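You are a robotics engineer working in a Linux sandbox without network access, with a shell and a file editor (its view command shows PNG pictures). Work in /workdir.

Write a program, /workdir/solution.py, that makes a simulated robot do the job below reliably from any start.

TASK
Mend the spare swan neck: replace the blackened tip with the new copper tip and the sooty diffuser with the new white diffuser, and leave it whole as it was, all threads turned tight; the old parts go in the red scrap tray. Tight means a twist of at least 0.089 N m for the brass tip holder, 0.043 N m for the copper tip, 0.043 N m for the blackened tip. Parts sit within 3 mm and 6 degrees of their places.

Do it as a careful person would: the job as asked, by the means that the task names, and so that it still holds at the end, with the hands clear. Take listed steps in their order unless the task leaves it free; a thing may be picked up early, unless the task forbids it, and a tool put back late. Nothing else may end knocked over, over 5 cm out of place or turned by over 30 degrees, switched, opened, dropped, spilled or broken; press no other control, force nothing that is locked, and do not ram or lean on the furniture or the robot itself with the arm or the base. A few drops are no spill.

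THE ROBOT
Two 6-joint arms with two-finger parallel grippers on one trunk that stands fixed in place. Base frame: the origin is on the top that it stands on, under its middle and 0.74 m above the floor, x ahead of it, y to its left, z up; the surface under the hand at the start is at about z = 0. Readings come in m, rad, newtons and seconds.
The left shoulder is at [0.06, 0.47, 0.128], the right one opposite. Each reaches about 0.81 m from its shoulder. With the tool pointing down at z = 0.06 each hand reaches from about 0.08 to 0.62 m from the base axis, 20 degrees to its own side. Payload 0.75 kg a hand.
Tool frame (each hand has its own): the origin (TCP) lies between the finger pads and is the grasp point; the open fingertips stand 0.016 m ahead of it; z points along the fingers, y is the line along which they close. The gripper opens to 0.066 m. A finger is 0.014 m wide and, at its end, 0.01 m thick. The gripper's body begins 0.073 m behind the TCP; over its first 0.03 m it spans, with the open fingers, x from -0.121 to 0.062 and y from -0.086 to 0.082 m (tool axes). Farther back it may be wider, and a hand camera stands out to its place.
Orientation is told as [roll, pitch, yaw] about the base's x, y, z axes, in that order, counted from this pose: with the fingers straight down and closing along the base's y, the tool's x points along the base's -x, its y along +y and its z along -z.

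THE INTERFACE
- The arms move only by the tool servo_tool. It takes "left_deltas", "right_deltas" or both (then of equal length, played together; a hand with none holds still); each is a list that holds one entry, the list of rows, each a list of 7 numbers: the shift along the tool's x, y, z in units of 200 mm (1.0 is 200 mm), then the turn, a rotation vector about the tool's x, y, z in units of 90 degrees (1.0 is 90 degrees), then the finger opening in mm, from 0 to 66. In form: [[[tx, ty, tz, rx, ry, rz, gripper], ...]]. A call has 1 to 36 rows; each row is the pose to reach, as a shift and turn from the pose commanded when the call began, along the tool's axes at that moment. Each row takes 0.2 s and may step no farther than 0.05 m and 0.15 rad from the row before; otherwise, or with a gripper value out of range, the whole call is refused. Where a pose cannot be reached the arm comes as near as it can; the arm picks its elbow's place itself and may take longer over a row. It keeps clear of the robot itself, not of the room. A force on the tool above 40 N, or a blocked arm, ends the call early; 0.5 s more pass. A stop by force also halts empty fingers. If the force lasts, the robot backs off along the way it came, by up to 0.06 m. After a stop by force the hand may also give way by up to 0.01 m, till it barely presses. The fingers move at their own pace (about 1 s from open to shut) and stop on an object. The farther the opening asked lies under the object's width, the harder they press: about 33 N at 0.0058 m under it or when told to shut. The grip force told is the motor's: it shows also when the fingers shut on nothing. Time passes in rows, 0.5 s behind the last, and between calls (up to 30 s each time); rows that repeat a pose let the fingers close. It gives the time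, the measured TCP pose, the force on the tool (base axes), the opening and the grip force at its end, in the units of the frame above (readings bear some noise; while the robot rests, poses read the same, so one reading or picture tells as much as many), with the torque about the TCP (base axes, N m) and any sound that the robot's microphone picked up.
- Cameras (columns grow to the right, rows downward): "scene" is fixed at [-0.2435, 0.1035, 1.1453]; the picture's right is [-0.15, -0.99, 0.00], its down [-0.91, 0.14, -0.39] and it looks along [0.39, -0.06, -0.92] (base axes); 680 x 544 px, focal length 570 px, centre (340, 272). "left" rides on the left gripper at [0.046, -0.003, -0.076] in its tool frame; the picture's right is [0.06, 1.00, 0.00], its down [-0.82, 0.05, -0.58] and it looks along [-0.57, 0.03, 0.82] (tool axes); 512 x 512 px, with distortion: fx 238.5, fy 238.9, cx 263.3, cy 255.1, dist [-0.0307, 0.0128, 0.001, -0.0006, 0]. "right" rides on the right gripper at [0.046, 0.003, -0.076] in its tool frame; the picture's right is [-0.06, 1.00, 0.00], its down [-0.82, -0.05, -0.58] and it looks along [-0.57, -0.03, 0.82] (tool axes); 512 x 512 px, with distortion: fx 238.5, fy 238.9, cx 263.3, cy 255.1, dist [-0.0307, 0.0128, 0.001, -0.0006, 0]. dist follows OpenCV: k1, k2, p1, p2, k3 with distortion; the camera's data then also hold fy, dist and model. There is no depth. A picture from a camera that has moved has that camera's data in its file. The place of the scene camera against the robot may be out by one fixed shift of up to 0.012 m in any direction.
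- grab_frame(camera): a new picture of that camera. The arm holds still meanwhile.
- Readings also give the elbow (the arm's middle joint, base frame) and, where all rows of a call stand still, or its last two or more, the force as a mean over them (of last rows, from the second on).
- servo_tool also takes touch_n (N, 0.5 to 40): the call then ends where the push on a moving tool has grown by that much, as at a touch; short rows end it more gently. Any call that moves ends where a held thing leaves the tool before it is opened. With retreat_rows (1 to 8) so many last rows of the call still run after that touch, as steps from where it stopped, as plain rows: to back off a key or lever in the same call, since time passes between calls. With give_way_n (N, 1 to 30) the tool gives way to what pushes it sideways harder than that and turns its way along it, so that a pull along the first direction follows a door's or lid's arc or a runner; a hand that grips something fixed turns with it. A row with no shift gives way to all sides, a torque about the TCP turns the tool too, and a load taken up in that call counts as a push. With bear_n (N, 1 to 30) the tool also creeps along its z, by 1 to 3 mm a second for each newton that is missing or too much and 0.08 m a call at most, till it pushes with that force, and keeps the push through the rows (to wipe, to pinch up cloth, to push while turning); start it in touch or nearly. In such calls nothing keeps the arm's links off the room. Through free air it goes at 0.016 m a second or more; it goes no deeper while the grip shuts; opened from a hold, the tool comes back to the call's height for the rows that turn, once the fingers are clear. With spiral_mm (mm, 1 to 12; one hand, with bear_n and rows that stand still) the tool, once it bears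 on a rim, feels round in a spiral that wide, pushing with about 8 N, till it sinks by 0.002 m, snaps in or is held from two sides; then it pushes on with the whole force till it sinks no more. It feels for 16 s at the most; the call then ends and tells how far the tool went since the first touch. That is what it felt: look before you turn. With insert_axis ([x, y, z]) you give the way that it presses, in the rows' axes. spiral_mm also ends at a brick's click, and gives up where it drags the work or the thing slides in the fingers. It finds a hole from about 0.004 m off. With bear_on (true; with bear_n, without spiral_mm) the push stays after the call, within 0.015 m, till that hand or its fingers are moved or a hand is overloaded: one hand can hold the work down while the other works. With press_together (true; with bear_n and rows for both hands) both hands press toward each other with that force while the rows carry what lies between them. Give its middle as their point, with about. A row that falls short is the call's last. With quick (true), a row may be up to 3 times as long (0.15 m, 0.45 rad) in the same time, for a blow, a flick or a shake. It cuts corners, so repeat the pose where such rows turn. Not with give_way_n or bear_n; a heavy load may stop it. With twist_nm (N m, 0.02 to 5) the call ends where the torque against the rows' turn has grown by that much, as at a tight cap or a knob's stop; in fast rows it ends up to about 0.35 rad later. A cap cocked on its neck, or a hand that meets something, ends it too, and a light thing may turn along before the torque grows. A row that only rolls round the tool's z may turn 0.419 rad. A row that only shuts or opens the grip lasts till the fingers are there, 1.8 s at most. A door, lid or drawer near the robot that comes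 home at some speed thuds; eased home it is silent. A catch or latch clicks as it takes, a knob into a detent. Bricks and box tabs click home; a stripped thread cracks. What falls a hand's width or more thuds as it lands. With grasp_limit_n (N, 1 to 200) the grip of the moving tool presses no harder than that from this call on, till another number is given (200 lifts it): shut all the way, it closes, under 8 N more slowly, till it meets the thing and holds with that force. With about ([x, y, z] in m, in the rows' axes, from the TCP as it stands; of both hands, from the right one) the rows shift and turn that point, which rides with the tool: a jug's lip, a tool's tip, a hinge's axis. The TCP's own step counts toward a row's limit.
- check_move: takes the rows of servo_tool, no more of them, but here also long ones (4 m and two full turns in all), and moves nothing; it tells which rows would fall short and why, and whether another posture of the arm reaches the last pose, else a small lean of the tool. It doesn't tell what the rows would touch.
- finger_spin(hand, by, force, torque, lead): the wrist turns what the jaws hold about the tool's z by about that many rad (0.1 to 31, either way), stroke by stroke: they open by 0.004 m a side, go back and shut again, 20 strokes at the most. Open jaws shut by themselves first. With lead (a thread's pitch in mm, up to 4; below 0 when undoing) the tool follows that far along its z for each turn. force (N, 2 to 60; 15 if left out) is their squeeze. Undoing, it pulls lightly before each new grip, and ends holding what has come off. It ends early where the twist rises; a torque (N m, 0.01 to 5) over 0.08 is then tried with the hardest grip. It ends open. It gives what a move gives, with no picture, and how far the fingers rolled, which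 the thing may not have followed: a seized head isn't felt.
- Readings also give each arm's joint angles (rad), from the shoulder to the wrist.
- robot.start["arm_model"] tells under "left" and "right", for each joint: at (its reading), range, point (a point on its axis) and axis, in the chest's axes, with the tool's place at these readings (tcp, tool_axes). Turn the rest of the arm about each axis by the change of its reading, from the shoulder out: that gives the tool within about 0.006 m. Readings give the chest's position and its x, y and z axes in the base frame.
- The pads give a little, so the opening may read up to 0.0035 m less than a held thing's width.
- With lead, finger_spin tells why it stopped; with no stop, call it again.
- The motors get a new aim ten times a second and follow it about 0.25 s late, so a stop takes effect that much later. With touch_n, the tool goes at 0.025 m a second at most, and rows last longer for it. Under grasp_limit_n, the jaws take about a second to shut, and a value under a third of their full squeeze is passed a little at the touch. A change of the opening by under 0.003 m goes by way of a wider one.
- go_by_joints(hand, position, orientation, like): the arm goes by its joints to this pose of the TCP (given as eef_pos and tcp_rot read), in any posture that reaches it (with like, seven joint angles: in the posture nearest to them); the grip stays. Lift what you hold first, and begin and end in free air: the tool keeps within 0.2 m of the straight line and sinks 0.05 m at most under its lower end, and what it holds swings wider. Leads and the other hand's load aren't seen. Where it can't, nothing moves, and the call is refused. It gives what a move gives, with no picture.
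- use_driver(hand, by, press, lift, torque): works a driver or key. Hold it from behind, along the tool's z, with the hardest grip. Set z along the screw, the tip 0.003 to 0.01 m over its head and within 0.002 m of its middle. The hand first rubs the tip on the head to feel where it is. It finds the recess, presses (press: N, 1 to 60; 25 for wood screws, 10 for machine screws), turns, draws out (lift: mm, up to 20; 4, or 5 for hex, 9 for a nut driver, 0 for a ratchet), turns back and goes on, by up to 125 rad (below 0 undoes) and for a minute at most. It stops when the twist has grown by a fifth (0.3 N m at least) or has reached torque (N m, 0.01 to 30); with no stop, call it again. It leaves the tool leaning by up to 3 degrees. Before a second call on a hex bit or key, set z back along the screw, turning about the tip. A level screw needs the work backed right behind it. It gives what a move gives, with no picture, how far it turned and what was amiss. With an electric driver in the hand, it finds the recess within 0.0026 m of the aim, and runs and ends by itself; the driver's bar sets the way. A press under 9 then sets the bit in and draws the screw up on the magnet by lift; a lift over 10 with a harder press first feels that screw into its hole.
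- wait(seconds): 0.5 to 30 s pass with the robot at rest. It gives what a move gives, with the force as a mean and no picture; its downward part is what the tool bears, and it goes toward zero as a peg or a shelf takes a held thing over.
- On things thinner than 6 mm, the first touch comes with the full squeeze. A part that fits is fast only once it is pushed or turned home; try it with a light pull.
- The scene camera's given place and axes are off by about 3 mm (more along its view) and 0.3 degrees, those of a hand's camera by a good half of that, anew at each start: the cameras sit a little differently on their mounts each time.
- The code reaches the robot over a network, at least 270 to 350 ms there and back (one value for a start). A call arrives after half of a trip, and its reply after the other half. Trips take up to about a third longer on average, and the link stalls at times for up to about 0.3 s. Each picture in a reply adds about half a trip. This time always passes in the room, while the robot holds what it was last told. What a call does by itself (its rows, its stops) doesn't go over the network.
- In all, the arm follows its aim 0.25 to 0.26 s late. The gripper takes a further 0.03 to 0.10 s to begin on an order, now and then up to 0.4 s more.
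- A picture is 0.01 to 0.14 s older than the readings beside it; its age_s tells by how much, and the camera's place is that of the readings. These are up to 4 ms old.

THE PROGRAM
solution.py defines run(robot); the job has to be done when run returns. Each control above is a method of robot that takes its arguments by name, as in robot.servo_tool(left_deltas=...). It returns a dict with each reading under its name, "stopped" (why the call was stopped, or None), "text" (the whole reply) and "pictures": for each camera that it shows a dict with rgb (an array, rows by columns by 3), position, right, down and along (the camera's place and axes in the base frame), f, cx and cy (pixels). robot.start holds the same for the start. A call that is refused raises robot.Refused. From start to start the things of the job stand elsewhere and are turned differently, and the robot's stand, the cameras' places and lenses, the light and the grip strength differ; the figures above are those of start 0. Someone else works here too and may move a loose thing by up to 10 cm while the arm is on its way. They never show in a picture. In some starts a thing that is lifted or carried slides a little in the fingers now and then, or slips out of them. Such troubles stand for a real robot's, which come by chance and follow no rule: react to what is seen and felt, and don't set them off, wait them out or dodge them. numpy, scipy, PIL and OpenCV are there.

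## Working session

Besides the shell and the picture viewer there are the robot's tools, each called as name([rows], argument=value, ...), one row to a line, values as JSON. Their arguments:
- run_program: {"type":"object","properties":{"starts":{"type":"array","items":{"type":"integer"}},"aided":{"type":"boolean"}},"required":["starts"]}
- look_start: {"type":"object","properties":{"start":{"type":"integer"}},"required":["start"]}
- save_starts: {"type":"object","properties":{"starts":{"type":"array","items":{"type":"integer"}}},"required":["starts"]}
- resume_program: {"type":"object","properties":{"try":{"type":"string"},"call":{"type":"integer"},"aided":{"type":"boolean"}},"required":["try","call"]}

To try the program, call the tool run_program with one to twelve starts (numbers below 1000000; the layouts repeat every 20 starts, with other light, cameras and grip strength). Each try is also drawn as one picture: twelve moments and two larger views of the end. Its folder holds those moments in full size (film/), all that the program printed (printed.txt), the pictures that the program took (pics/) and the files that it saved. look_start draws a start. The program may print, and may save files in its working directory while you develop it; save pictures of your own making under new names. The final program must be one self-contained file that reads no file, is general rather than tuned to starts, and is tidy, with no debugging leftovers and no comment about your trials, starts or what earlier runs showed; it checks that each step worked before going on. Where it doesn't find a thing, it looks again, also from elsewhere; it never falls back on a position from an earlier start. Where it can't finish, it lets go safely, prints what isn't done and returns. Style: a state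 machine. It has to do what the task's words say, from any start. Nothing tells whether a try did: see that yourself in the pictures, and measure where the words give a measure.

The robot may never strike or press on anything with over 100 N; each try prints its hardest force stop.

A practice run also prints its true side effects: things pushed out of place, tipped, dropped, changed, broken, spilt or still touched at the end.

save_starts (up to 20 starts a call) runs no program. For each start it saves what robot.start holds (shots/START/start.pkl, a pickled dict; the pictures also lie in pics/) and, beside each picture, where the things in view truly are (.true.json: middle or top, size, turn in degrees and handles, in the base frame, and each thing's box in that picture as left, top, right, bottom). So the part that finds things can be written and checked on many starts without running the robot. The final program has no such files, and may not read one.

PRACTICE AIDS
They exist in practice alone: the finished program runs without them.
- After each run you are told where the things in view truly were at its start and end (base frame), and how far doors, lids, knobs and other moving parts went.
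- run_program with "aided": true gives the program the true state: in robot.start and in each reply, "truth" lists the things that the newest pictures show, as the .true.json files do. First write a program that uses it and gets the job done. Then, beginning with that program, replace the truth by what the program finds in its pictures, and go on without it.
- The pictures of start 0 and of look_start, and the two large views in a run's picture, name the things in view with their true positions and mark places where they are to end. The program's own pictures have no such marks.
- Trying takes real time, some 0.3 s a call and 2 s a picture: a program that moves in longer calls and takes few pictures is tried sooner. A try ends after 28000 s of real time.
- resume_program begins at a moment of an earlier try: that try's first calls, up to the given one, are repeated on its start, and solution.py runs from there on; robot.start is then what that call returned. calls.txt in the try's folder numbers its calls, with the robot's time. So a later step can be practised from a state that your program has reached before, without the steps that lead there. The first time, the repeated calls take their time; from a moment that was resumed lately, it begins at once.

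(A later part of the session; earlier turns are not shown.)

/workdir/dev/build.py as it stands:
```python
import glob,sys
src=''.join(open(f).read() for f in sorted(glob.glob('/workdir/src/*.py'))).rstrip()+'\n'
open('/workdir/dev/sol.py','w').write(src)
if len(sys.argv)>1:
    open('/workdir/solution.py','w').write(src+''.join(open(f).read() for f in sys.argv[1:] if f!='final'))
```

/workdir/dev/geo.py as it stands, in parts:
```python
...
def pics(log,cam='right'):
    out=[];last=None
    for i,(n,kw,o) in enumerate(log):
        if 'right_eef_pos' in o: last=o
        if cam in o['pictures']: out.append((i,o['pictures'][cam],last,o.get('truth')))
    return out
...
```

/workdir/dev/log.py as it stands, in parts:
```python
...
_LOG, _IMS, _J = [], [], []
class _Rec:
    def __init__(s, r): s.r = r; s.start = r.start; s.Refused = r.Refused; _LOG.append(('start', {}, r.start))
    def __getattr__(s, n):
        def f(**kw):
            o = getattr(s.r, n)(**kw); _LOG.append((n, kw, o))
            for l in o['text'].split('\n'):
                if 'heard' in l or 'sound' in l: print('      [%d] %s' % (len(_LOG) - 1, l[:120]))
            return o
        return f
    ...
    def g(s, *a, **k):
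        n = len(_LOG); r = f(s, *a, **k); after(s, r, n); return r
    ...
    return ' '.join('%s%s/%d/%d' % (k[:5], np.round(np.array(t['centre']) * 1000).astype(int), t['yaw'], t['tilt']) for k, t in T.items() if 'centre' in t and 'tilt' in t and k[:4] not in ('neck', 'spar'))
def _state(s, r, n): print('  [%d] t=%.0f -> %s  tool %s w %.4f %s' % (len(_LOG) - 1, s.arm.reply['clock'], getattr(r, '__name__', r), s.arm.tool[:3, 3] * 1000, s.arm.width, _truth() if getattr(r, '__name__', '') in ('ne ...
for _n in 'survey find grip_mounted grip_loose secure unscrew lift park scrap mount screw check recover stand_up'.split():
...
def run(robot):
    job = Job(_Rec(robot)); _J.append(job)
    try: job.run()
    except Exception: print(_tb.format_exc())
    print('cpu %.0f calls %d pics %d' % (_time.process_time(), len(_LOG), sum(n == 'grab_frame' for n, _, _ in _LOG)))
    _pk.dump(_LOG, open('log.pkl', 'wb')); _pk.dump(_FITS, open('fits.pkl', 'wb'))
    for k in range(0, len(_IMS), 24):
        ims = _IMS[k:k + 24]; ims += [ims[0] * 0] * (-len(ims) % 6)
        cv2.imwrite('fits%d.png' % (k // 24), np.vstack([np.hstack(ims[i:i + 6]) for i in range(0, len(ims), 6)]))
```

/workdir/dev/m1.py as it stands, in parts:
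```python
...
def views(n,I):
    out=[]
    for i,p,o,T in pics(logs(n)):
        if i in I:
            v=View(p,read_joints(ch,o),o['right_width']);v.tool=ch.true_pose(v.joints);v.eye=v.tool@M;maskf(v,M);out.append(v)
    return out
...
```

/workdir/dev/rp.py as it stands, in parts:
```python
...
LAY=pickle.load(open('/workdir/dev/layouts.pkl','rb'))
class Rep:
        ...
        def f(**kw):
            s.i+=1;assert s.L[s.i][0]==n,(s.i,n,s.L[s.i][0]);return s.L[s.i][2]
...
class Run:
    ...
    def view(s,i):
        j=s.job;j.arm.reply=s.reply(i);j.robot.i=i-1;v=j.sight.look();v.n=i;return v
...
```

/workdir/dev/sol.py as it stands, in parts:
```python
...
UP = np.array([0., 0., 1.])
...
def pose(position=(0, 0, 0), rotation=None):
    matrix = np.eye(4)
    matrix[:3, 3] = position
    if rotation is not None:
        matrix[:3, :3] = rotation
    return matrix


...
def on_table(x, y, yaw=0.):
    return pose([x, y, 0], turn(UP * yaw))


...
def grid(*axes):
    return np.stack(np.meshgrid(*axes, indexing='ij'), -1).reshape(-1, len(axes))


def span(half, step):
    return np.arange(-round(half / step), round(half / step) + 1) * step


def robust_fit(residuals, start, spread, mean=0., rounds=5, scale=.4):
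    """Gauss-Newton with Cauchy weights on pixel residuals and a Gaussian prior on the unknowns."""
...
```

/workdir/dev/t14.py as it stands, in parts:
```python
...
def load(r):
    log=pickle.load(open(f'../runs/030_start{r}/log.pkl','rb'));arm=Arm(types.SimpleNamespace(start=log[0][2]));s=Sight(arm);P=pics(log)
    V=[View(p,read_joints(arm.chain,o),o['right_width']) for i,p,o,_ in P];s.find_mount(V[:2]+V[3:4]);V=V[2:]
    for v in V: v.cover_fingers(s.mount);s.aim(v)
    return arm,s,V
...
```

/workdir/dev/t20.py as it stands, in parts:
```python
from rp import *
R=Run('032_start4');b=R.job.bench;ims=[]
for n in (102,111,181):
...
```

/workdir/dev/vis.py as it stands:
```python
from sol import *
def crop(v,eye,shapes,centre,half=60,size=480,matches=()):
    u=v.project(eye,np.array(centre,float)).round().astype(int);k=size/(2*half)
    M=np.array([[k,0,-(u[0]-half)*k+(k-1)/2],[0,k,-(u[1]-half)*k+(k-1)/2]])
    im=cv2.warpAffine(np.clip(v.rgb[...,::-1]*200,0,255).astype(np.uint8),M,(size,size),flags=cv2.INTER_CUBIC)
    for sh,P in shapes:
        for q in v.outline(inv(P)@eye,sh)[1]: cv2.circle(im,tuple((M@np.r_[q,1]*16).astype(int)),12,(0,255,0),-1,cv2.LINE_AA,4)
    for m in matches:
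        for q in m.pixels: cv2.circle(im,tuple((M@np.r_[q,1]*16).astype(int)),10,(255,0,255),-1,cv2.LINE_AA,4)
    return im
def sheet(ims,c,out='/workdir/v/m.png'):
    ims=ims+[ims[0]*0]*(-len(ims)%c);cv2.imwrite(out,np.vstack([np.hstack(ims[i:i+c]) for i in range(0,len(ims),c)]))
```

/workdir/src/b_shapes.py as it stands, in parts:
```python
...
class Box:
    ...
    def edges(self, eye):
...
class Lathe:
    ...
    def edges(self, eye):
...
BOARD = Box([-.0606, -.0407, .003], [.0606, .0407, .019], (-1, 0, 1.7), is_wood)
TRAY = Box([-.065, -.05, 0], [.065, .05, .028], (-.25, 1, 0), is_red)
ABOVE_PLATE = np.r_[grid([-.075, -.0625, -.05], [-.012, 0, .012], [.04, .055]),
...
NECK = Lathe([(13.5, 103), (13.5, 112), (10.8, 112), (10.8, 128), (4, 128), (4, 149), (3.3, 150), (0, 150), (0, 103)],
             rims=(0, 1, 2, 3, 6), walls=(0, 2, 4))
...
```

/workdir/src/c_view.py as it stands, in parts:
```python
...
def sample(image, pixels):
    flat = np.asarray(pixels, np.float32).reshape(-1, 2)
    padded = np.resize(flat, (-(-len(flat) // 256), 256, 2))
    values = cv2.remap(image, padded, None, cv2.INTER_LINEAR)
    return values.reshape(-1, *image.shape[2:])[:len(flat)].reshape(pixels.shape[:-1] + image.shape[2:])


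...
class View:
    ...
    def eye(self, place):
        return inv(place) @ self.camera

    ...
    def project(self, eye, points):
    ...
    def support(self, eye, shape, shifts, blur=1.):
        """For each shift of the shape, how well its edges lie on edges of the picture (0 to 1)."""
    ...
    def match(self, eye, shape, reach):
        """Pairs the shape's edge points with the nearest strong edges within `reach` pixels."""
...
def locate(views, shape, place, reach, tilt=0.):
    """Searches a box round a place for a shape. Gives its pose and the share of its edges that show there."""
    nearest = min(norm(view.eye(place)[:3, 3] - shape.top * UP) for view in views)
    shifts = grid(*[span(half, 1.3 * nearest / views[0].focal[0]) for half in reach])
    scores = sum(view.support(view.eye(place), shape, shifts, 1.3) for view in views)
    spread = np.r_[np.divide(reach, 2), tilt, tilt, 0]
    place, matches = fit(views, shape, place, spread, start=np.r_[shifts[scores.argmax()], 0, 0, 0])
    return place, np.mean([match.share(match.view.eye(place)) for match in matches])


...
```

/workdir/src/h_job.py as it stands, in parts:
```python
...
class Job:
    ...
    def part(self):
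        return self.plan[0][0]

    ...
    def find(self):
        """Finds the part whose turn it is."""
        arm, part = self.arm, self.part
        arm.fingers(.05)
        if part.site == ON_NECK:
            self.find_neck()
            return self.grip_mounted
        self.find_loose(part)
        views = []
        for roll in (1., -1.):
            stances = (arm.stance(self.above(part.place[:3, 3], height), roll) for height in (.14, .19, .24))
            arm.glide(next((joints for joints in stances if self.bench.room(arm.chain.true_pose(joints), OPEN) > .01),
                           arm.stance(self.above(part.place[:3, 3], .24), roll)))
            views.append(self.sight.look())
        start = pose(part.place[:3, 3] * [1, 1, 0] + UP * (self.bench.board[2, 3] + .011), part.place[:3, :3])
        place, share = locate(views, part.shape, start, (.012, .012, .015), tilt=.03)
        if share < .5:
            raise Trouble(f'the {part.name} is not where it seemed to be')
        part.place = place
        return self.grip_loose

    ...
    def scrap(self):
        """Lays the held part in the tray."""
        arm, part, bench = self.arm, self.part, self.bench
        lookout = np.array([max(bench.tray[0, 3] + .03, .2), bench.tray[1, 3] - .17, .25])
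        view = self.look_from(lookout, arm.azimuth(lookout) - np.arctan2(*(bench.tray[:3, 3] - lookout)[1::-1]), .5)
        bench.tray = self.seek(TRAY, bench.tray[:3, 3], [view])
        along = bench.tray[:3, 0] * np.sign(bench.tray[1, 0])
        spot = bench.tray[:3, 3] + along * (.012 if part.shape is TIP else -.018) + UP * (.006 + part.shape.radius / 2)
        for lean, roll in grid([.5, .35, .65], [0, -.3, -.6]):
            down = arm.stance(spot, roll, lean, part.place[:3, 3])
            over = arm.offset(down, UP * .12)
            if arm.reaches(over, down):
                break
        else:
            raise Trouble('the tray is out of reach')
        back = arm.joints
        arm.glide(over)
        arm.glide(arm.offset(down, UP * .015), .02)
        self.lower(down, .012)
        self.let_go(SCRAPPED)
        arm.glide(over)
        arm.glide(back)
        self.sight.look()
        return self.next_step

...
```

View /workdir/v/m.png

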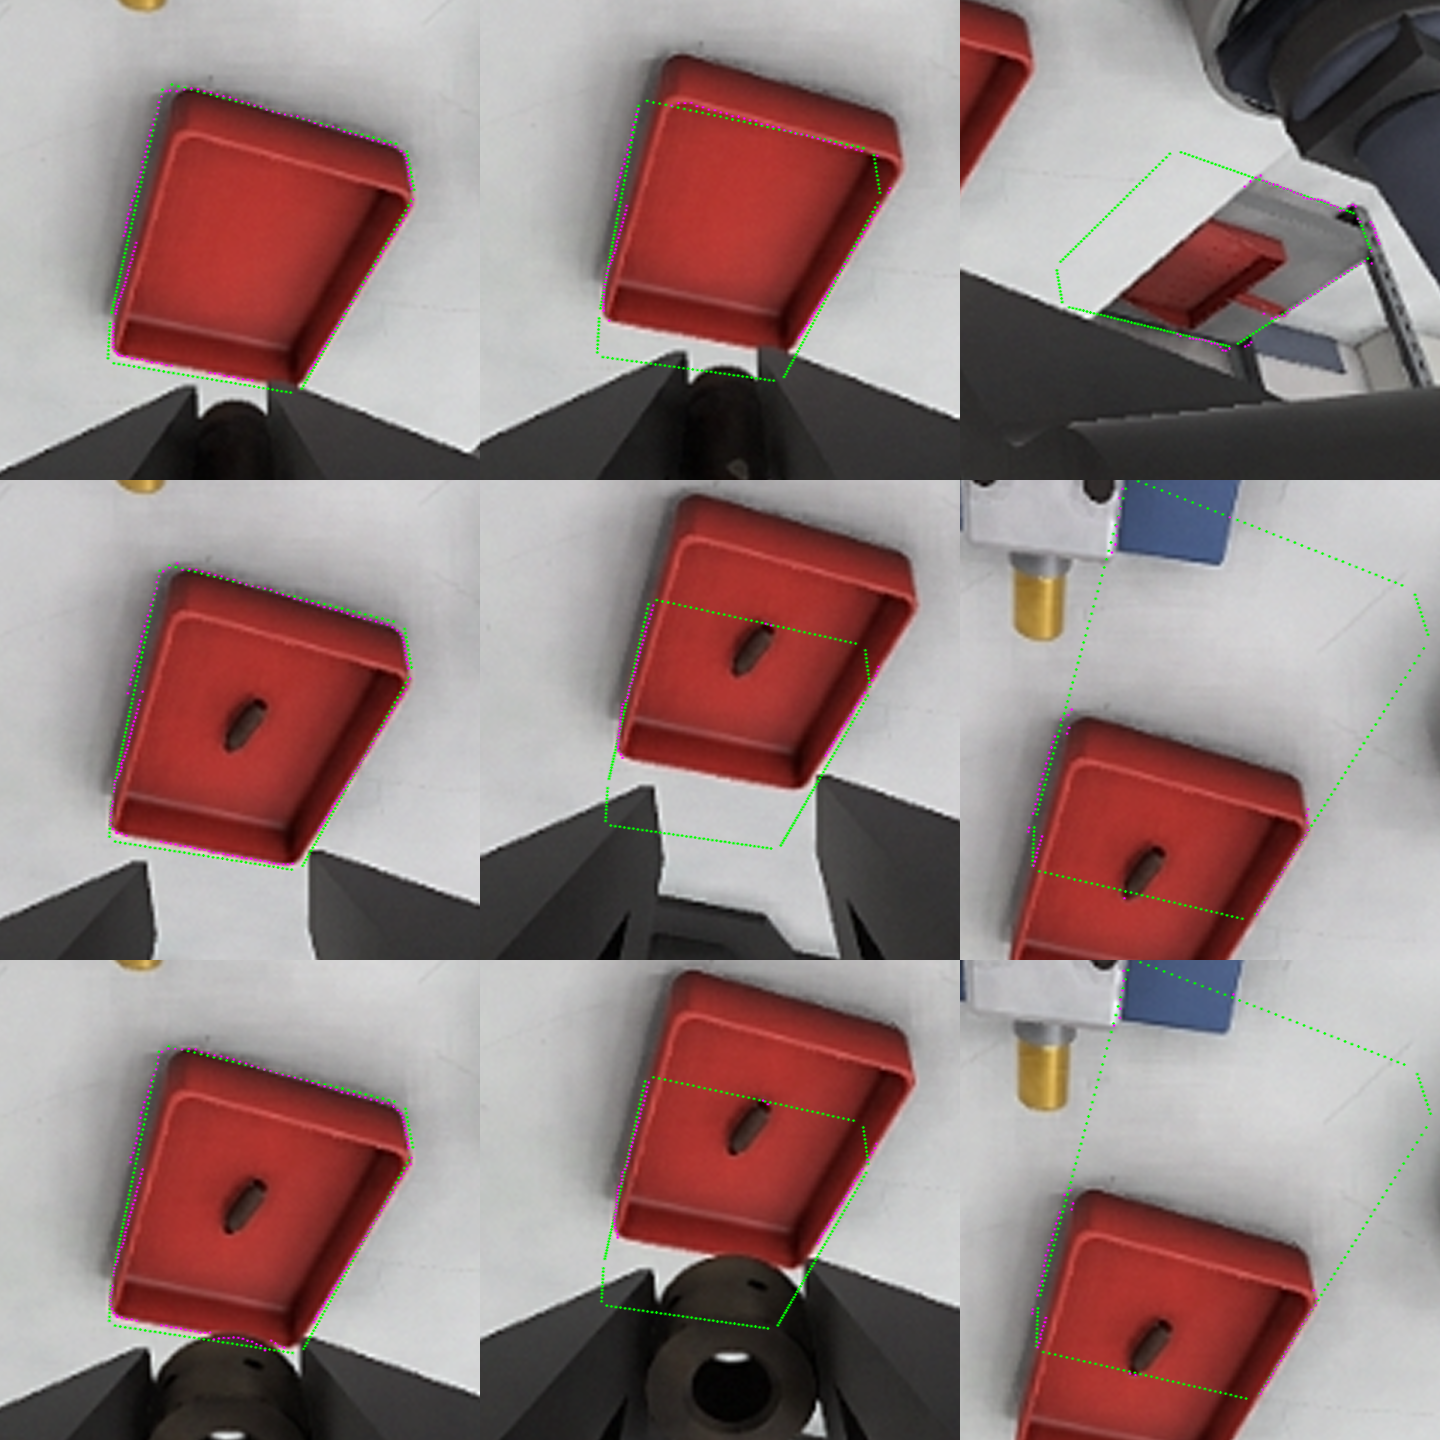

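```bash
cd /workdir/dev && cat > t21.py <<'E'
from rp import *
print({k:np.round(np.array(v['size'])*1000,1) for k,v in LAY[4].items()})
for tint in ((-.25,1,0),(-1,1,0),(-.6,1,0)):
  for name in ('032_start2','032_start4','032_start6'):
    R=Run(name);b=R.job.bench;V=[]
    for n in R.pics[:24]:
        v=R.view(n);px=v.project(v.eye(b.tray),TRAY.edges(v.eye(b.tray)[:3,3])[0])
        if (sample(v.clear,px)>.9).mean()>.7: V.append(v)
    V=V[:8];y=np.r_[np.zeros(3*len(V)),0,0,0,0];B=Box(TRAY.low,TRAY.high,tint)
    def geo(m,g):
        s=(m.points-(B.low+B.high)/2)/(B.high-B.low)
        return m.points+s*[g[0],g[1],0]+np.outer((s[:,2]+.5)*g[2]+(.5-s[:,2])*g[3],UP)
    def P(y,i): return b.tray@on_table(*y[3*i:3*i+3])
    for w in (5,4,3):
        M=[v.match(v.eye(P(y,i)),B,w) for i,v in enumerate(V)]
        res=lambda y:[((m.view.project(m.view.eye(P(y,i)),geo(m,y[-4:]))-m.pixels)*m.normals).sum(1) for i,m in enumerate(M)]
        y=robust_fit(lambda y:np.concatenate(res(y)),y,[.01,.01,.1]*len(V)+[.01]*4,scale=w/5)
    print(tint,name,[v.n for v in V],y[-4:]*1000,np.array([(abs(e)<.8).sum()/m.sought for e,m in zip(res(y),M)]))
E
python3 t21.py
```

```text
{'swan neck holder': array([163., 110., 150.]), 'white diffuser': array([20., 20., 16.]), 'copper tip': array([10., 10., 30.]), 'nickel gas shroud': array([28., 28., 84.]), 'blackened tip': array([10., 10., 30.]), 'red scrap tray': array([120.,  90.]), 'neck leaflet': array([420., 193., 265.]), 'spares board': array([120.,  80.,  26.])}
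(-0.25, 1, 0) 032_start2 [11, 15, 19, 116, 125] [-2.18 -1.19 -3.55  0.42] [0.77 0.86 0.88 0.86 0.9 ]
(-0.25, 1, 0) 032_start4 [15, 17, 99, 102, 111] [-6.77 -3.93  0.15 -3.57] [0.73 0.63 0.71 0.95 0.94]
(-0.25, 1, 0) 032_start6 [11, 15, 17, 19, 21, 104, 113] [-3.77 -2.19  0.6   0.71] [0.8  0.87 0.88 0.95 0.76 0.95 0.96]
(-1, 1, 0) 032_start2 [11, 15, 19, 116, 125] [-3.83 -1.86  0.49  5.6 ] [0.74 0.83 0.81 0.86 0.87]
(-1, 1, 0) 032_start4 [15, 17, 99, 102, 111] [-6.31 -4.4   0.32 -1.6 ] [0.98 0.72 0.99 0.92 0.91]
(-1, 1, 0) 032_start6 [11, 15, 17, 19, 21, 104, 113] [-4.61 -2.31  2.84  3.86] [0.76 0.92 0.83 0.9  0.74 0.88 0.9 ]
(-0.6, 1, 0) 032_start2 [11, 15, 19, 116, 125] [-2.67 -1.4  -2.17  2.33] [0.76 0.84 0.88 0.87 0.87]
(-0.6, 1, 0) 032_start4 [15, 17, 99, 102, 111] [-5.51 -4.3  -0.54 -2.55] [0.97 0.72 0.86 0.92 0.93]
(-0.6, 1, 0) 032_start6 [11, 15, 17, 19, 21, 104, 113] [-3.92 -2.06  0.68  0.69] [0.79 0.93 0.87 0.95 0.77 0.91 0.94]
```

```bash
cd /workdir && head -5 runs/032_start2/calls.txt | cut -c1-200; tail -2 runs/032_start2/calls.txt | cut -c1-200; python3 - <<'E'
p='src/b_shapes.py'; s=open(p).read()
s=s.replace("TRAY = Box([-.065, -.05, 0], [.065, .05, .028], (-.25, 1, 0), is_red)","TRAY = Box([-.063, -.0485, .001], [.063, .0485, .028], (-.7, 1, 0), is_red)")
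open(p,'w').write(s)
p='src/c_view.py'; s=open(p).read()
s=s.replace("""    padded = np.resize(flat, (-(-len(flat) // 256), 256, 2))""","""    padded = np.resize(flat, (-(-len(flat) // 1024), 1024, 2))""")
s=s.replace("""    shifts = grid(*[span(half, 1.3 * nearest / views[0].focal[0]) for half in reach])
    scores = sum(view.support(view.eye(place), shape, shifts, 1.3) for view in views)
""","""    pixel = nearest / views[0].focal[0]
    shifts = grid(*[span(half, 1.3 * pixel * size) for half, size in zip(reach, (1, 1, 1.5))])
    scores = np.concatenate([sum(view.support(view.eye(place), shape, some, 1.3) for view in views)
                             for some in np.array_split(shifts, len(shifts) // 2000 + 1)])
""")
open(p,'w').write(s)
p='src/h_job.py'; s=open(p).read()
s=s.replace("""bench.tray[1, 3] - .17, .25])""","""bench.tray[1, 3] - .15, .25])""").replace("[1::-1]), .5)","[1::-1]), .6)")
s=s.replace("""        start = pose(part.place[:3, 3] * [1, 1, 0] + UP * (self.bench.board[2, 3] + .011), part.place[:3, :3])
        place, share = locate(views, part.shape, start, (.012, .012, .015), tilt=.03)
""","""        place, share = locate(views, part.shape, part.place, (.008, .008, .008), tilt=.03)
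""")
open(p,'w').write(s)
p='dev/log.py'; s=open(p).read()
s=s.replace("def _state(s, r, n): print(","""_SNAP = {}
def _state(s, r, n):
    a = s.arm; _SNAP[len(_LOG) - 1] = _pk.dumps(([(p.site, p.place) for p in s.bench.parts], s.bench.neck, s.bench.board, s.bench.tray, a.chain.errors, s.sight.mount, len(s.plan), a.opening, a.command, a.least_width, getattr(r, '__name__', None)))
    print(""")
s=s.replace("""    _pk.dump(_LOG,""","""    _pk.dump(_SNAP, open('snap.pkl', 'wb')); _pk.dump((job.arm.chain.errors, job.sight.mount, job.bench.neck, job.bench.board, job.bench.tray), open('cal.pkl', 'wb'))
    _pk.dump(_LOG,""")
# keep the tool reply short: details go to a file
s=s.replace("class _Rec:","""_OUT, _print = [], print
def print(*a, **k):
    _OUT.append(' '.join(str(x) for x in a))
    if not _OUT[-1].startswith((' ', 'Done')) or 'thud' in _OUT[-1]: _print(_OUT[-1].strip()[-600:])
class _Rec:""")
s=s.replace("    _pk.dump(_SNAP,","    open('detail.txt', 'w').write('\\n'.join(_OUT) + '\\n')\n    _pk.dump(_SNAP,")
open(p,'w').write(s)
E
python3 dev/build.py dev/log.py && python3 -c "import solution"
```

```text
1 1.7 s servo_tool
2 2.9 s go_by_joints
3 8.1 s servo_tool
4 8.4 s grab_frame
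5 10.5 s servo_tool
456 1058.1 s servo_tool
457 1058.4 s grab_frame
```

run_program(starts=[0,1,3,5,7,9,10,19], aided=true)

```text
start 0: the program ran to its end; ended at 693 s after 290 calls; force stops 0; side effects: none; picture: runs/033_start0/film.png
truly, at the start (base frame, m): swan neck holder middle [0.193, -0.061, 0.075], turned -75.0 degrees; white diffuser middle [0.162, -0.232, 0.028], turned -92.0 degrees; copper tip middle [0.055, -0.324, 0.015], turned 25.0 degrees; nickel gas shroud middle [0.2, -0.087, 0.154], turned -75.0 degrees; red scrap tray top [0.135, 0.139, 0.004], turned -98.0 degrees; spares board middle [0.162, -0.26, 0.013], turned -92.0 degrees
truly, at the end (base frame, m): swan neck holder middle [0.193, -0.061, 0.075], turned -75.0 degrees; white diffuser middle [0.2, -0.088, 0.136], turned -96.0 degrees; brass tip holder middle [0.2, -0.087, 0.162], turned -119.0 degrees; copper tip middle [0.055, -0.324, 0.015], turned 25.0 degrees; nickel gas shroud middle [0.269, -0.43, 0.042], turned -133.0 degrees; blackened tip middle [0.136, 0.142, 0.009], turned 173.0 degrees; sooty diffuser middle [0.131, 0.117, 0.016], turned -56.0 degrees; red scrap tray top [0.135, 0.141, 0.004], turned -98.0 degrees; spares board middle [0.162, -0.26, 0.013], turned -92.0 degrees; neck leaflet middle [0.44, -0.066, 0.133], turned -90.0 degrees
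screw: the thread of the tip holder has not caught
Not done: screw the holder on; screw the copper tip in; push the shroud on
cpu 37 calls 291 pics 52

start 1: the program ran to its end; ended at 115 s after 45 calls; force stops 0; side effects: none; picture: runs/033_start1/film.png
truly, at the start (base frame, m): swan neck holder middle [0.153, -0.068, 0.075], turned -55.0 degrees; white diffuser middle [0.149, -0.249, 0.028], turned -88.0 degrees; copper tip middle [0.062, -0.344, 0.015], turned -33.0 degrees; nickel gas shroud middle [0.168, -0.09, 0.154], turned -55.0 degrees; blackened tip middle [0.168, -0.09, 0.179], turned -55.0 degrees; red scrap tray top [0.163, 0.141, 0.004], turned -93.0 degrees; spares board middle [0.15, -0.277, 0.013], turned -88.0 degrees
truly, at the end (base frame, m): swan neck holder middle [0.153, -0.068, 0.075], turned -55.0 degrees; white diffuser middle [0.149, -0.249, 0.028], turned -88.0 degrees; brass tip holder middle [0.168, -0.09, 0.157], turned -55.0 degrees; copper tip middle [0.062, -0.344, 0.015], turned -33.0 degrees; nickel gas shroud middle [0.321, -0.446, 0.014], turned -89.0 degrees; blackened tip middle [0.168, -0.09, 0.179], turned -55.0 degrees; sooty diffuser middle [0.168, -0.09, 0.136], turned -55.0 degrees; red scrap tray top [0.163, 0.141, 0.004], turned -93.0 degrees; spares board middle [0.15, -0.277, 0.013], turned -88.0 degrees; neck leaflet middle [0.44, -0.052, 0.133], turned -108.0 degrees
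[41] heard: thud
park: the part has slipped out of the fingers
Not done: take the shroud off; tighten the holder, so that it stays when the tip is undone; scrap the blackened tip; take the holder off; scrap the sooty diffuser; fit the white diffuser; screw the holder on; screw the copper tip in; push the shroud on
cpu 16 calls 46 pics 15

start 3: the program ran to its end; ended at 261 s after 103 calls; force stops 0; side effects: none; picture: runs/033_start3/film.png
truly, at the start (base frame, m): swan neck holder middle [0.18, -0.064, 0.075], turned -144.0 degrees; white diffuser middle [0.109, -0.234, 0.028], turned -106.0 degrees; copper tip middle [0.13, -0.366, 0.015], turned -117.0 degrees; nickel gas shroud middle [0.159, -0.079, 0.154], turned -144.0 degrees; blackened tip middle [0.159, -0.079, 0.179], turned -144.0 degrees; red scrap tray top [0.157, 0.155, 0.004], turned -104.0 degrees; spares board middle [0.101, -0.261, 0.013], turned -106.0 degrees; neck leaflet middle [0.447, -0.086, 0.133], turned -91.0 degrees
truly, at the end (base frame, m): swan neck holder middle [0.18, -0.064, 0.075], turned -144.0 degrees; white diffuser middle [0.109, -0.234, 0.028], turned -106.0 degrees; brass tip holder middle [0.159, -0.079, 0.157], turned -153.0 degrees; copper tip middle [0.13, -0.366, 0.015], turned -117.0 degrees; nickel gas shroud middle [0.277, -0.418, 0.042], turned 152.0 degrees; blackened tip middle [0.159, -0.079, 0.183], turned 23.0 degrees; sooty diffuser middle [0.159, -0.079, 0.136], turned -144.0 degrees; red scrap tray top [0.157, 0.155, 0.004], turned -104.0 degrees; spares board middle [0.101, -0.261, 0.013], turned -106.0 degrees; neck leaflet middle [0.447, -0.086, 0.133], turned -91.0 degrees
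lift: the blackened tip does not show between the fingers
Not done: scrap the blackened tip; take the holder off; scrap the sooty diffuser; fit the white diffuser; screw the holder on; screw the copper tip in; push the shroud on
cpu 19 calls 104 pics 22

start 5: the program ran to its end; ended at 1096 s after 497 calls; force stops 0; side effects: none; picture: runs/033_start5/film.png
truly, at the start (base frame, m): swan neck holder middle [0.22, -0.056, 0.075], turned -85.0 degrees; white diffuser middle [0.143, -0.214, 0.028], turned -107.0 degrees; copper tip middle [0.127, -0.135, 0.015], turned 86.0 degrees; nickel gas shroud middle [0.222, -0.082, 0.154], turned -85.0 degrees; blackened tip middle [0.222, -0.082, 0.179], turned -85.0 degrees; red scrap tray top [0.153, 0.133, 0.004], turned -71.0 degrees; neck leaflet middle [0.422, -0.091, 0.133], turned -97.0 degrees; spares board middle [0.134, -0.241, 0.013], turned -107.0 degrees
truly, at the end (base frame, m): swan neck holder middle [0.22, -0.056, 0.075], turned -85.0 degrees; nickel gas shroud middle [0.223, -0.082, 0.165], turned -85.0 degrees; blackened tip middle [0.143, 0.127, 0.009], turned -18.0 degrees; sooty diffuser middle [0.161, 0.115, 0.012], turned -74.0 degrees; red scrap tray top [0.153, 0.135, 0.004], turned -72.0 degrees; spares board middle [0.134, -0.241, 0.013], turned -107.0 degrees; neck leaflet middle [0.422, -0.091, 0.133], turned -97.0 degrees
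mount: the neck has moved
Not done: push the shroud on
cpu 49 calls 498 pics 73

start 7: the program ran to its end; ended at 1114 s after 496 calls; force stops 0; side effects: none; picture: runs/033_start7/film.png
truly, at the start (base frame, m): swan neck holder middle [0.183, -0.07, 0.075], turned -78.0 degrees; white diffuser middle [0.129, -0.233, 0.028], turned -83.0 degrees; copper tip middle [0.205, -0.198, 0.015], turned 97.0 degrees; nickel gas shroud middle [0.189, -0.096, 0.154], turned -78.0 degrees; blackened tip middle [0.189, -0.096, 0.179], turned -78.0 degrees; red scrap tray top [0.148, 0.121, 0.004], turned -83.0 degrees; spares board middle [0.132, -0.261, 0.013], turned -83.0 degrees; neck leaflet middle [0.42, -0.067, 0.133], turned -103.0 degrees
truly, at the end (base frame, m): swan neck holder middle [0.184, -0.071, 0.075], turned -79.0 degrees; white diffuser middle [0.189, -0.097, 0.136], turned -86.0 degrees; brass tip holder middle [0.189, -0.097, 0.157], turned 59.0 degrees; copper tip middle [0.189, -0.097, 0.179], turned 12.0 degrees; nickel gas shroud middle [0.31, -0.398, 0.014], turned -64.0 degrees; blackened tip middle [0.144, 0.122, 0.009], turned -11.0 degrees; sooty diffuser middle [0.15, 0.101, 0.016], turned -65.0 degrees; red scrap tray top [0.148, 0.122, 0.004], turned -83.0 degrees; spares board middle [0.132, -0.261, 0.013], turned -83.0 degrees; neck leaflet middle [0.42, -0.067, 0.133], turned -103.0 degrees
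[493] heard: thud
mount: the part has slipped out of the fingers
Not done: push the shroud on
cpu 48 calls 497 pics 76

start 9: the program ran to its end; ended at 545 s after 218 calls; force stops 0; side effects: none; picture: runs/033_start9/film.png
truly, at the start (base frame, m): swan neck holder middle [0.174, -0.059, 0.075], turned -112.0 degrees; white diffuser middle [0.167, -0.218, 0.028], turned -91.0 degrees; nickel gas shroud middle [0.164, -0.084, 0.154], turned -112.0 degrees; red scrap tray top [0.112, 0.154, 0.004], turned -112.0 degrees; spares board middle [0.166, -0.246, 0.013], turned -91.0 degrees; neck leaflet middle [0.448, -0.074, 0.133], turned -81.0 degrees
truly, at the end (base frame, m): swan neck holder middle [0.174, -0.06, 0.075], turned -112.0 degrees; white diffuser middle [0.321, 0.038, 0.008], turned 73.0 degrees; brass tip holder middle [0.274, -0.532, 0.013], turned -108.0 degrees; nickel gas shroud middle [0.273, -0.413, 0.042], turned -173.0 degrees; blackened tip middle [0.115, 0.155, 0.009], turned -6.0 degrees; sooty diffuser middle [0.105, 0.132, 0.015], turned -97.0 degrees; red scrap tray top [0.112, 0.154, 0.004], turned -112.0 degrees; spares board middle [0.166, -0.246, 0.013], turned -91.0 degrees; neck leaflet middle [0.448, -0.074, 0.133], turned -81.0 degrees
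mount: the neck has moved
[216] heard: thud
Not done: fit the white diffuser; screw the holder on; screw the copper tip in; push the shroud on
cpu 31 calls 219 pics 41

start 10: the program ran to its end; ended at 537 s after 207 calls; force stops 0; side effects: none; picture: runs/033_start10/film.png
truly, at the start (base frame, m): swan neck holder middle [0.209, -0.039, 0.075], turned -86.0 degrees; white diffuser middle [0.112, -0.216, 0.028], turned -86.0 degrees; nickel gas shroud middle [0.211, -0.066, 0.154], turned -86.0 degrees; red scrap tray top [0.105, 0.138, 0.004], turned -103.0 degrees; neck leaflet middle [0.433, -0.071, 0.133], turned -97.0 degrees; spares board middle [0.114, -0.244, 0.013], turned -86.0 degrees
truly, at the end (base frame, m): swan neck holder middle [0.209, -0.039, 0.075], turned -86.0 degrees; white diffuser middle [0.112, -0.216, 0.028], turned -86.0 degrees; brass tip holder middle [0.267, -0.545, 0.013], turned -50.0 degrees; nickel gas shroud middle [0.269, -0.427, 0.042], turned -148.0 degrees; blackened tip middle [0.104, 0.139, 0.009], turned 175.0 degrees; sooty diffuser middle [0.099, 0.116, 0.016], turned -68.0 degrees; red scrap tray top [0.105, 0.139, 0.004], turned -103.0 degrees; spares board middle [0.114, -0.244, 0.013], turned -86.0 degrees; neck leaflet middle [0.433, -0.071, 0.133], turned -97.0 degrees
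find: the white diffuser is not where it seemed to be
Not done: fit the white diffuser; screw the holder on; screw the copper tip in; push the shroud on
cpu 29 calls 208 pics 37

start 19: the program ran to its end; ended at 107 s after 42 calls; force stops 0; side effects: none; picture: runs/033_start19/film.png
truly, at the start (base frame, m): swan neck holder middle [0.192, -0.068, 0.075], turned -113.0 degrees; white diffuser middle [0.091, -0.254, 0.028], turned -69.0 degrees; copper tip middle [0.071, -0.324, 0.029], turned -24.0 degrees; nickel gas shroud middle [0.181, -0.093, 0.154], turned -113.0 degrees; blackened tip middle [0.181, -0.093, 0.179], turned -113.0 degrees; red scrap tray top [0.165, 0.156, 0.004], turned -118.0 degrees; spares board middle [0.101, -0.28, 0.013], turned -69.0 degrees; neck leaflet middle [0.463, -0.086, 0.133], turned -100.0 degrees
truly, at the end (base frame, m): swan neck holder middle [0.192, -0.068, 0.075], turned -113.0 degrees; white diffuser middle [0.091, -0.254, 0.028], turned -69.0 degrees; brass tip holder middle [0.181, -0.093, 0.157], turned -113.0 degrees; copper tip middle [0.071, -0.324, 0.029], turned -24.0 degrees; nickel gas shroud middle [0.21, -0.184, 0.014], turned -47.0 degrees; blackened tip middle [0.181, -0.093, 0.179], turned -113.0 degrees; sooty diffuser middle [0.181, -0.093, 0.136], turned -113.0 degrees; red scrap tray top [0.165, 0.156, 0.004], turned -118.0 degrees; spares board middle [0.101, -0.28, 0.013], turned -69.0 degrees; neck leaflet middle [0.469, -0.085, 0.133], turned -99.0 degrees
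[39] heard: thud
park: the part has slipped out of the fingers
Not done: take the shroud off; tighten the holder, so that it stays when the tip is undone; scrap the blackened tip; take the holder off; scrap the sooty diffuser; fit the white diffuser; screw the holder on; screw the copper tip in; push the shroud on
cpu 16 calls 43 pics 15
```

```bash
cd /workdir/dev && cat > calls.py <<'E'
from rp import *
def calls(name,a,b):
    L=pickle.load(open(f'/workdir/runs/{name}/log.pkl','rb'))
    for i in range(a,min(b+1,len(L))):
        n,kw,o=L[i]
        if 'right_eef_pos' not in o: print(i,n);continue
        r=np.array(kw['right_deltas'][0]) if 'right_deltas' in kw else None
        print(i,n[:5],'' if r is None else '%2d rows %s'%(len(r),np.round(r[-1]*[200,200,200,90,90,90,1])),{k:v for k,v in kw.items() if k[-2:] in('_n','nm')} or '','t %.1f'%o['clock'],np.round(np.array(o['right_eef_pos'])*1000,1),'w %.4f g %.0f'%(o['right_width'],o['right_grip_force']),'F',o['right_ft_force'],(o['stopped'] or '')[-45:],[l for l in o['text'].split('\n') if 'heard' in l] or '')
if __name__=='__main__': calls(sys.argv[1],int(sys.argv[2]),int(sys.argv[3]))
E
python3 calls.py 033_start1 33 43; echo; python3 calls.py 033_start19 32 41; echo; python3 calls.py 033_start7 485 495; grep -h measure_held ../runs/033_start{1,19}/detail.txt; tail -12 ../runs/033_start7/detail.txt | cut -c1-150
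```

```text
33 servo  9 rows [ 0. -2. 53.  0.  0.  0. 49.]  t 88.5 [164.2 -86.9 165.1] w 0.0487 g 0 F [0.4, 1.1, -0.6]  
34 servo  4 rows [-0.  0.  0.  0.  0.  0. 49.]  t 90.4 [164.5 -87.3 165.7] w 0.0487 g 0 F [0.7, -0.3, -0.4]  
35 servo  2 rows [0. 0. 0. 0. 0. 0. 0.]  t 92.0 [164.4 -87.4 165.8] w 0.0265 g 33 F [-0.9, -0.9, 0.4]  
36 servo 10 rows [ -0.   1. -14.   0.  -0.  -0.   0.]  t 94.9 [164.  -87.5 178.1] w 0.0268 g 33 F [0.0, 0.1, -0.3]  ['heard: pop']
37 servo 12 rows [ -1.   3. -80.   0.   0.  -0.   0.]  t 98.2 [164.4 -89.  259.5] w 0.0268 g 33 F [-0.3, -1.2, -2.7]  
38 grab_frame
39 servo  4 rows [  1.  -1. -10.  -0.  -0.   1.   0.]  t 100.5 [164.6 -89.3 268.3] w 0.0268 g 34 F [1.1, 1.1, -0.8]  
40 servo 16 rows [ 301. -211.  -14.    3.   -2.   68.    0.]  t 104.7 [ 271.8 -442.8  268.3] w 0.0268 g 33 F [0.0, 0.7, -0.7]  
41 servo 10 rows [  4.  -8. 197.   0.   0.   0.   0.]  t 107.3 [ 269.7 -445.8   75.3] w 0.0000 g 23 F [-0.8, -0.5, -2.8] l; the commanded pose is now the measured one ['heard: thud']
42 servo  2 rows [ 0.  0.  0.  0.  0.  0. 50.]  t 109.2 [ 269.9 -445.7   76.2] w 0.0502 g 0 F [-0.2, 0.4, -2.5]  
43 go_by   t 110.2 [ 270.4 -445.6   76.4] w 0.0502 g 0 F [1.4, 0.3, 0.4]  

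32 grab_frame
33 servo  9 rows [-1. -2. 53.  0. -0.  0. 49.]  t 88.2 [179.8 -95.7 164. ] w 0.0490 g 0 F [0.5, 2.3, 0.7]  
34 servo  2 rows [0. 0. 0. 0. 0. 0. 0.]  t 89.8 [179.3 -95.6 164. ] w 0.0268 g 33 F [-0.1, 3.4, 2.5]  
35 servo 11 rows [ -0.   1. -14.   0.  -0.  -0.   0.]  t 93.0 [179.5 -95.4 174.9] w 0.0268 g 33 F [0.7, -1.6, -3.6]  ['heard: pop']
36 servo 12 rows [  1.   3. -80.   0.   0.  -1.   0.]  t 96.3 [179.  -96.6 257. ] w 0.0268 g 33 F [-0.8, -0.6, -2.3]  
37 grab_frame
38 servo  4 rows [ 1.  0. -9. -0. -0. -0.  0.]  t 98.7 [179.1 -97.3 267.4] w 0.0268 g 33 F [0.2, 0.2, 0.0]  
39 servo 14 rows [ 272. -179.   -5.    1.   -2.   58.    0.]  t 102.2 [ 263.1 -410.8  268.5] w 0.0000 g 26 F [-0.4, -0.5, -1.0] l; the commanded pose is now the measured one ['heard: thud']
40 servo  2 rows [ 0.  0.  0.  0.  0.  0. 50.]  t 104.1 [ 263.1 -410.3  268.7] w 0.0492 g 0 F [-0.9, 0.2, -1.1]  
41 go_by   t 105.2 [ 263.2 -410.6  268.7] w 0.0492 g 0 F [0.5, 0.1, 0.8]  

485 grab_frame
486 servo  9 rows [-2.  3. 57. -0.  0. -0. 43.]  t 1096.2 [ 259.4 -427.6   50.8] w 0.0426 g 0 F [0.7, -0.4, -0.5]  
487 servo  4 rows [-0.  0. -0.  0. -0.  0. 43.]  t 1097.9 [ 259.8 -428.2   51. ] w 0.0426 g 0 F [-0.6, -0.3, -1.3]  
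488 servo  4 rows [ 0.  0.  0.  0.  0. -0. 43.]  t 1099.6 [ 260.  -428.1   50.7] w 0.0426 g 0 F [-0.1, 0.4, -1.0]  
489 servo  2 rows [0. 0. 0. 0. 0. 0. 0.]  t 1101.0 [ 260.1 -428.1   50.7] w 0.0271 g 33 F [0.6, -0.2, 0.3]  
490 servo 10 rows [  1.  -1. -14.   0.   0.   0.   0.]  t 1103.9 [ 259.9 -427.9   65. ] w 0.0271 g 33 F [1.2, 0.4, -0.7]  
491 servo  5 rows [  1.  -0. -12.   0.  -0.   0.   0.]  t 1105.8 [ 260.1 -427.6   77.3] w 0.0271 g 33 F [0.8, 0.3, -1.2]  
492 grab_frame
493 servo 10 rows [   7.   -6. -188.    0.   -0.    2.    0.]  t 1109.2 [ 260.4 -427.5  266. ] w 0.0000 g 25 F [-0.4, -0.5, 0.8] l; the commanded pose is now the measured one ['heard: thud']
494 servo  2 rows [ 0.  0.  0.  0.  0.  0. 50.]  t 1111.1 [ 260.4 -427.7  265.9] w 0.0500 g 0 F [-0.5, 0.7, 0.5]  
495 go_by   t 1112.2 [ 260.5 -427.7  265.8] w 0.0500 g 0 F [1.7, -0.3, 0.7]  
    measure_held [38] at [170.3 -93.3 205.2] moved [-0.9  0.   0.6] tilt [0.  0.8] share 0.70
    measure_held [37] at [187.7 -97.3 204.7] moved [-1.  0.  1.] tilt [0.  0.4] share 0.87
Done: screw the copper tip in
    find [479] at [ 270.1 -419.3   -0.8] moved [ 0.1 -0.4  0.3] tilt [ 0.1 -0.1] share 0.75
  [479] t=1081 -> grip_loose  tool [ 269.5 -418.9  139.9] w 0.0505 
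    grip_loose [485] at [ 270.1 -419.3   -0.8] moved [0.1 0.  0. ] tilt [ 0.1 -0.1] share 0.63
  [489] t=1101 -> lift  tool [ 269.9 -419.8   52. ] w 0.0271 swan [184 -71  75]/-79/0 white[189 -97 136]/-86/0 coppe[189 -97 179]/12/0 nicke[ 261 -424
    measure_held [492] at [ 269.9 -418.8   27.2] moved [ 0.  -0.   1.3] tilt [ 0. -0.] share 0.79
  [492] t=1106 -> mount  tool [ 269.5 -418.9   78.7] w 0.0271 
      [493] heard: thud
mount: the part has slipped out of the fingers
  [493] t=1109 -> give_up  tool [ 268.4 -418.3  267.7] w 0.0000 
Not done: push the shroud on
cpu 48 calls 497 pics 76
```

```bash
cd /workdir; for s in 0 3 5 9 10; do echo == $s; tail -14 runs/033_start$s/detail.txt | cut -c1-150; done
```

```text
== 0
  [267] t=634 -> mount  tool [ 270.7 -539.7   46.5] w 0.0138 
    measure_held [271] at [192.8 -77.2 212.9] moved [ 0.  -0.   0.2] tilt [0.1 0. ] share 0.57
    track_neck [271] at [192.1 -77.2  -2.3] moved [ 0.9  0.2 -0. ] tilt [ 0. -0.] share 0.58
    measure_held [276] at [191.8 -77.1 157.8] moved [-0.2 -0.   0.3] tilt [-0.1  0.1] share 0.57
    track_neck [276] at [192.  -76.9  -2.3] moved [0.5 0.5 0. ] tilt [ 0. -0.] share 0.55
    measure_held [279] at [191.9 -77.1 151.1] moved [-0.  -0.   0.1] tilt [ 0.1 -0.1] share 0.57
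    track_neck [279] at [191.6 -77.3  -2.3] moved [0.9 0.3 0. ] tilt [ 0. -0.] share 0.51
    lower left 1.4 calls 2 [True, False]
  [283] t=667 -> screw  tool [192.6 -76.7 170.2] w 0.0138 
    pull True [170.1, 173.6]
screw: the thread of the tip holder has not caught
  [286] t=679 -> give_up  tool [192.8 -76.2 173.5] w 0.0138 
Not done: screw the holder on; screw the copper tip in; push the shroud on
cpu 37 calls 291 pics 52
== 3
  [63] t=141 -> next_step  tool [152.9 -78.7 165.4] w 0.0361 swan [180 -64  75]/-144/0 white[ 109 -234   28]/-106/0 coppe[ 130 -366   15]/-117/0 nicke
Done: tighten the holder, so that it stays when the tip is undone
    track_neck [67] at [152.4 -79.2  -1.7] moved [-0.2 -0.1 -0. ] tilt [ 0. -0.] share 0.63
  [67] t=146 -> grip_mounted  tool [152.2 -78.9 230.2] w 0.0500 
    track_neck [70] at [152.4 -79.1  -1.7] moved [ 0.   0.2 -0. ] tilt [0. 0.] share 0.64
  [73] t=161 -> unscrew  tool [152.3 -79.3 187.1] w 0.0083 
    pull False [192.4, 192.4, 192.4]
    pull True [192.7, 196.0]
  [97] t=244 -> lift  tool [152.2 -79.3 195.3] w 0.0086 swan [180 -64  75]/-144/0 white[ 109 -234   28]/-106/0 coppe[ 130 -366   15]/-117/0 nicke[ 277
    measure_held [100] at [152.8 -78.2 188.3] moved [-0.3 -0.  -0.9] tilt [-0.1 -0.3] share 0.39
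lift: the blackened tip does not show between the fingers
  [100] t=249 -> give_up  tool [152.5 -78.5 214.2] w 0.0086 
Not done: scrap the blackened tip; take the holder off; scrap the sooty diffuser; fit the white diffuser; screw the holder on; screw the copper tip in
cpu 19 calls 104 pics 22
== 5
  [480] t=1062 -> mount  tool [ 270.4 -418.1   75.4] w 0.0271 
    measure_held [483] at [227.  -87.2 211.9] moved [ 0.3 -0.  -0.2] tilt [0.1 0.3] share 0.90
    track_neck [483] at [227.4 -87.9  -2.8] moved [ 0.5 -0.7 -0. ] tilt [-0. -0.] share 0.59
    settle 7
    measure_held [491] at [227.8 -87.3 200.5] moved [ 0. -0. -0.] tilt [0.  0.2] share 0.88
    track_neck [491] at [227.7 -87.5  -2.8] moved [-0.2 -0.2 -0. ] tilt [-0. -0.] share 0.62
    measure_held [494] at [227.5 -88.  144.6] moved [-0.3 -0.   0.2] tilt [0.  0.2] share 0.83
    track_neck [494] at [223.9 -94.4  -2.8] moved [ 6.6 -4.7 -0. ] tilt [-0. -0.] share 0.22
    track_neck [494] at [220.  -52.3  -2.8] moved [-4.3  5.9 -0. ] tilt [-0.  0.] share 0.08
    track_neck [494] at [223.9 -94.4  -2.8] moved [ 6.7 -4.3 -0. ] tilt [-0. -0.] share 0.23
mount: the neck has moved
  [494] t=1087 -> give_up  tool [227.9 -87.  196.7] w 0.0271 
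Not done: push the shroud on
cpu 49 calls 498 pics 73
== 9
    measure_held [208] at [ 167.8 -221.    42.2] moved [-0.1 -0.   0.8] tilt [-0.6 -0.3] share 0.81
  [208] t=522 -> mount  tool [ 167.7 -221.1   60.9] w 0.0183 
    measure_held [211] at [167.3 -89.1 213.2] moved [ 0.  -0.  -0.1] tilt [0.  0.1] share 0.66
    track_neck [211] at [165.3 -91.5  -2.3] moved [-7.2 -1.6  0. ] tilt [0. 0.] share 0.36
    track_neck [211] at [183.3 -64.6  -2.3] moved [-1.1 -4.5 -0. ] tilt [ 0. -0.] share 0.42
    measure_held [215] at [183.  -64.1 156.7] moved [ 0.1 -0.  -0.1] tilt [-0.  -0.1] share 0.69
    track_neck [215] at [183.6 -60.8  -2.3] moved [ 3.1 -4.   0. ] tilt [0. 0.] share 0.28
    track_neck [215] at [163.1 -91.8  -2.3] moved [-6.5 -2.8  0. ] tilt [-0.  0.] share 0.24
    track_neck [215] at [183.3 -60.9  -2.3] moved [ 3.4  1.4 -0. ] tilt [ 0. -0.] share 0.28
mount: the neck has moved
  [215] t=536 -> give_up  tool [182.9 -64.2 175.6] w 0.0183 
      [216] heard: thud
Not done: fit the white diffuser; screw the holder on; screw the copper tip in; push the shroud on
cpu 31 calls 219 pics 41
== 10
    track_neck [176] at [201.8 -58.5  -0.7] moved [-0.1 -0.2  0. ] tilt [-0. -0.] share 0.72
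  [176] t=458 -> grip_mounted  tool [203.3 -58.7 230.5] w 0.0497 
    track_neck [179] at [202.1 -58.1  -0.7] moved [-0.  -0.4 -0. ] tilt [-0.  0.] share 0.69
  [182] t=469 -> lift  tool [202.8 -57.9 146.6] w 0.0179 swan [209 -39  75]/-86/0 white[ 112 -216   28]/-86/0 nicke[ 269 -427   42]/-148/0 red s[105 1
    measure_held [185] at [202.5 -59.3 160.9] moved [ 0.  -0.  -0.9] tilt [-0.3  0. ] share 0.62
  [185] t=474 -> scrap  tool [202.4 -59.3 180.9] w 0.0179 
    lower left -3.1 calls 2 [True, False]
  [197] t=507 -> next_step  tool [201.4  -8.4 252.9] w 0.0294 swan [209 -39  75]/-86/0 white[ 112 -216   28]/-86/0 nicke[ 269 -427   42]/-148/0 red s[
Done: scrap the sooty diffuser
    find [204] at [ 109.5 -208.6    6.8] moved [1.  0.1 7.9] tilt [-1.1 -0.2] share 0.48
find: the white diffuser is not where it seemed to be
  [204] t=528 -> give_up  tool [ 109.5 -210.7  141.2] w 0.0503 
Not done: fit the white diffuser; screw the holder on; screw the copper tip in; push the shroud on
cpu 29 calls 208 pics 37
```

```bash
cd /workdir/dev && cat > t22.py <<'E'
from rp import *
R=Run('033_start9');b=R.job.bench
im=cv2.imread('../runs/033_start9/fits1.png');print(im.shape)
v=R.view(211)
a=cv2.resize(R.L[211][2]['pictures']['right']['rgb'][...,::-1],(640,640))
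F=[f for f in R.F if f[1]==[211]];print([(f[0],f[5]) for f in F])
P=[f for f in R.F if f[0]=='track_neck' and f[1][0]<200][-1][4]
sheet([a,crop(v,v.eye(P),[(NECK,np.eye(4))],[0,0,.13],60,640),cv2.resize(cv2.imread('../runs/033_start7/film/'+sorted(os.listdir('../runs/033_start7/film'))[3]),(640,640))],3)
print(sorted(os.listdir('../runs/033_start7/film')))
E
python3 t22.py; grep -n track_neck ../runs/033_start9/detail.txt | tail -9
```

```text
(320, 1920, 3)
[('measure_held', np.float64(0.65625)), ('track_neck', np.float64(0.3623853211009174)), ('track_neck', np.float64(0.423728813559322))]
['00_0s.png', '01_51s.png', '02_87s.png', '03_130s.png', '04_190s.png', '05_280s.png', '06_356s.png', '07_498s.png', '08_688s.png', '09_902s.png', '10_1001s.png', '11_1114s.png']
34:    track_neck [112] at [168.4 -87.9  -2.3] moved [ 0.4  0.4 -0. ] tilt [-0. -0.] share 0.61
36:    track_neck [115] at [168.1 -87.   -2.3] moved [ 0.1  0.1 -0. ] tilt [-0.  0.] share 0.63
48:    track_neck [166] at [168.3 -88.3  -2.3] moved [-0.2  0.2  0. ] tilt [ 0. -0.] share 0.70
50:    track_neck [169] at [168.2 -88.5  -2.3] moved [ 0.   0.2 -0. ] tilt [ 0. -0.] share 0.71
64:    track_neck [211] at [165.3 -91.5  -2.3] moved [-7.2 -1.6  0. ] tilt [0. 0.] share 0.36
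65:    track_neck [211] at [183.3 -64.6  -2.3] moved [-1.1 -4.5 -0. ] tilt [ 0. -0.] share 0.42
67:    track_neck [215] at [183.6 -60.8  -2.3] moved [ 3.1 -4.   0. ] tilt [0. 0.] share 0.28
68:    track_neck [215] at [163.1 -91.8  -2.3] moved [-6.5 -2.8  0. ] tilt [-0.  0.] share 0.24
69:    track_neck [215] at [183.3 -60.9  -2.3] moved [ 3.4  1.4 -0. ] tilt [ 0. -0.] share 0.28
```

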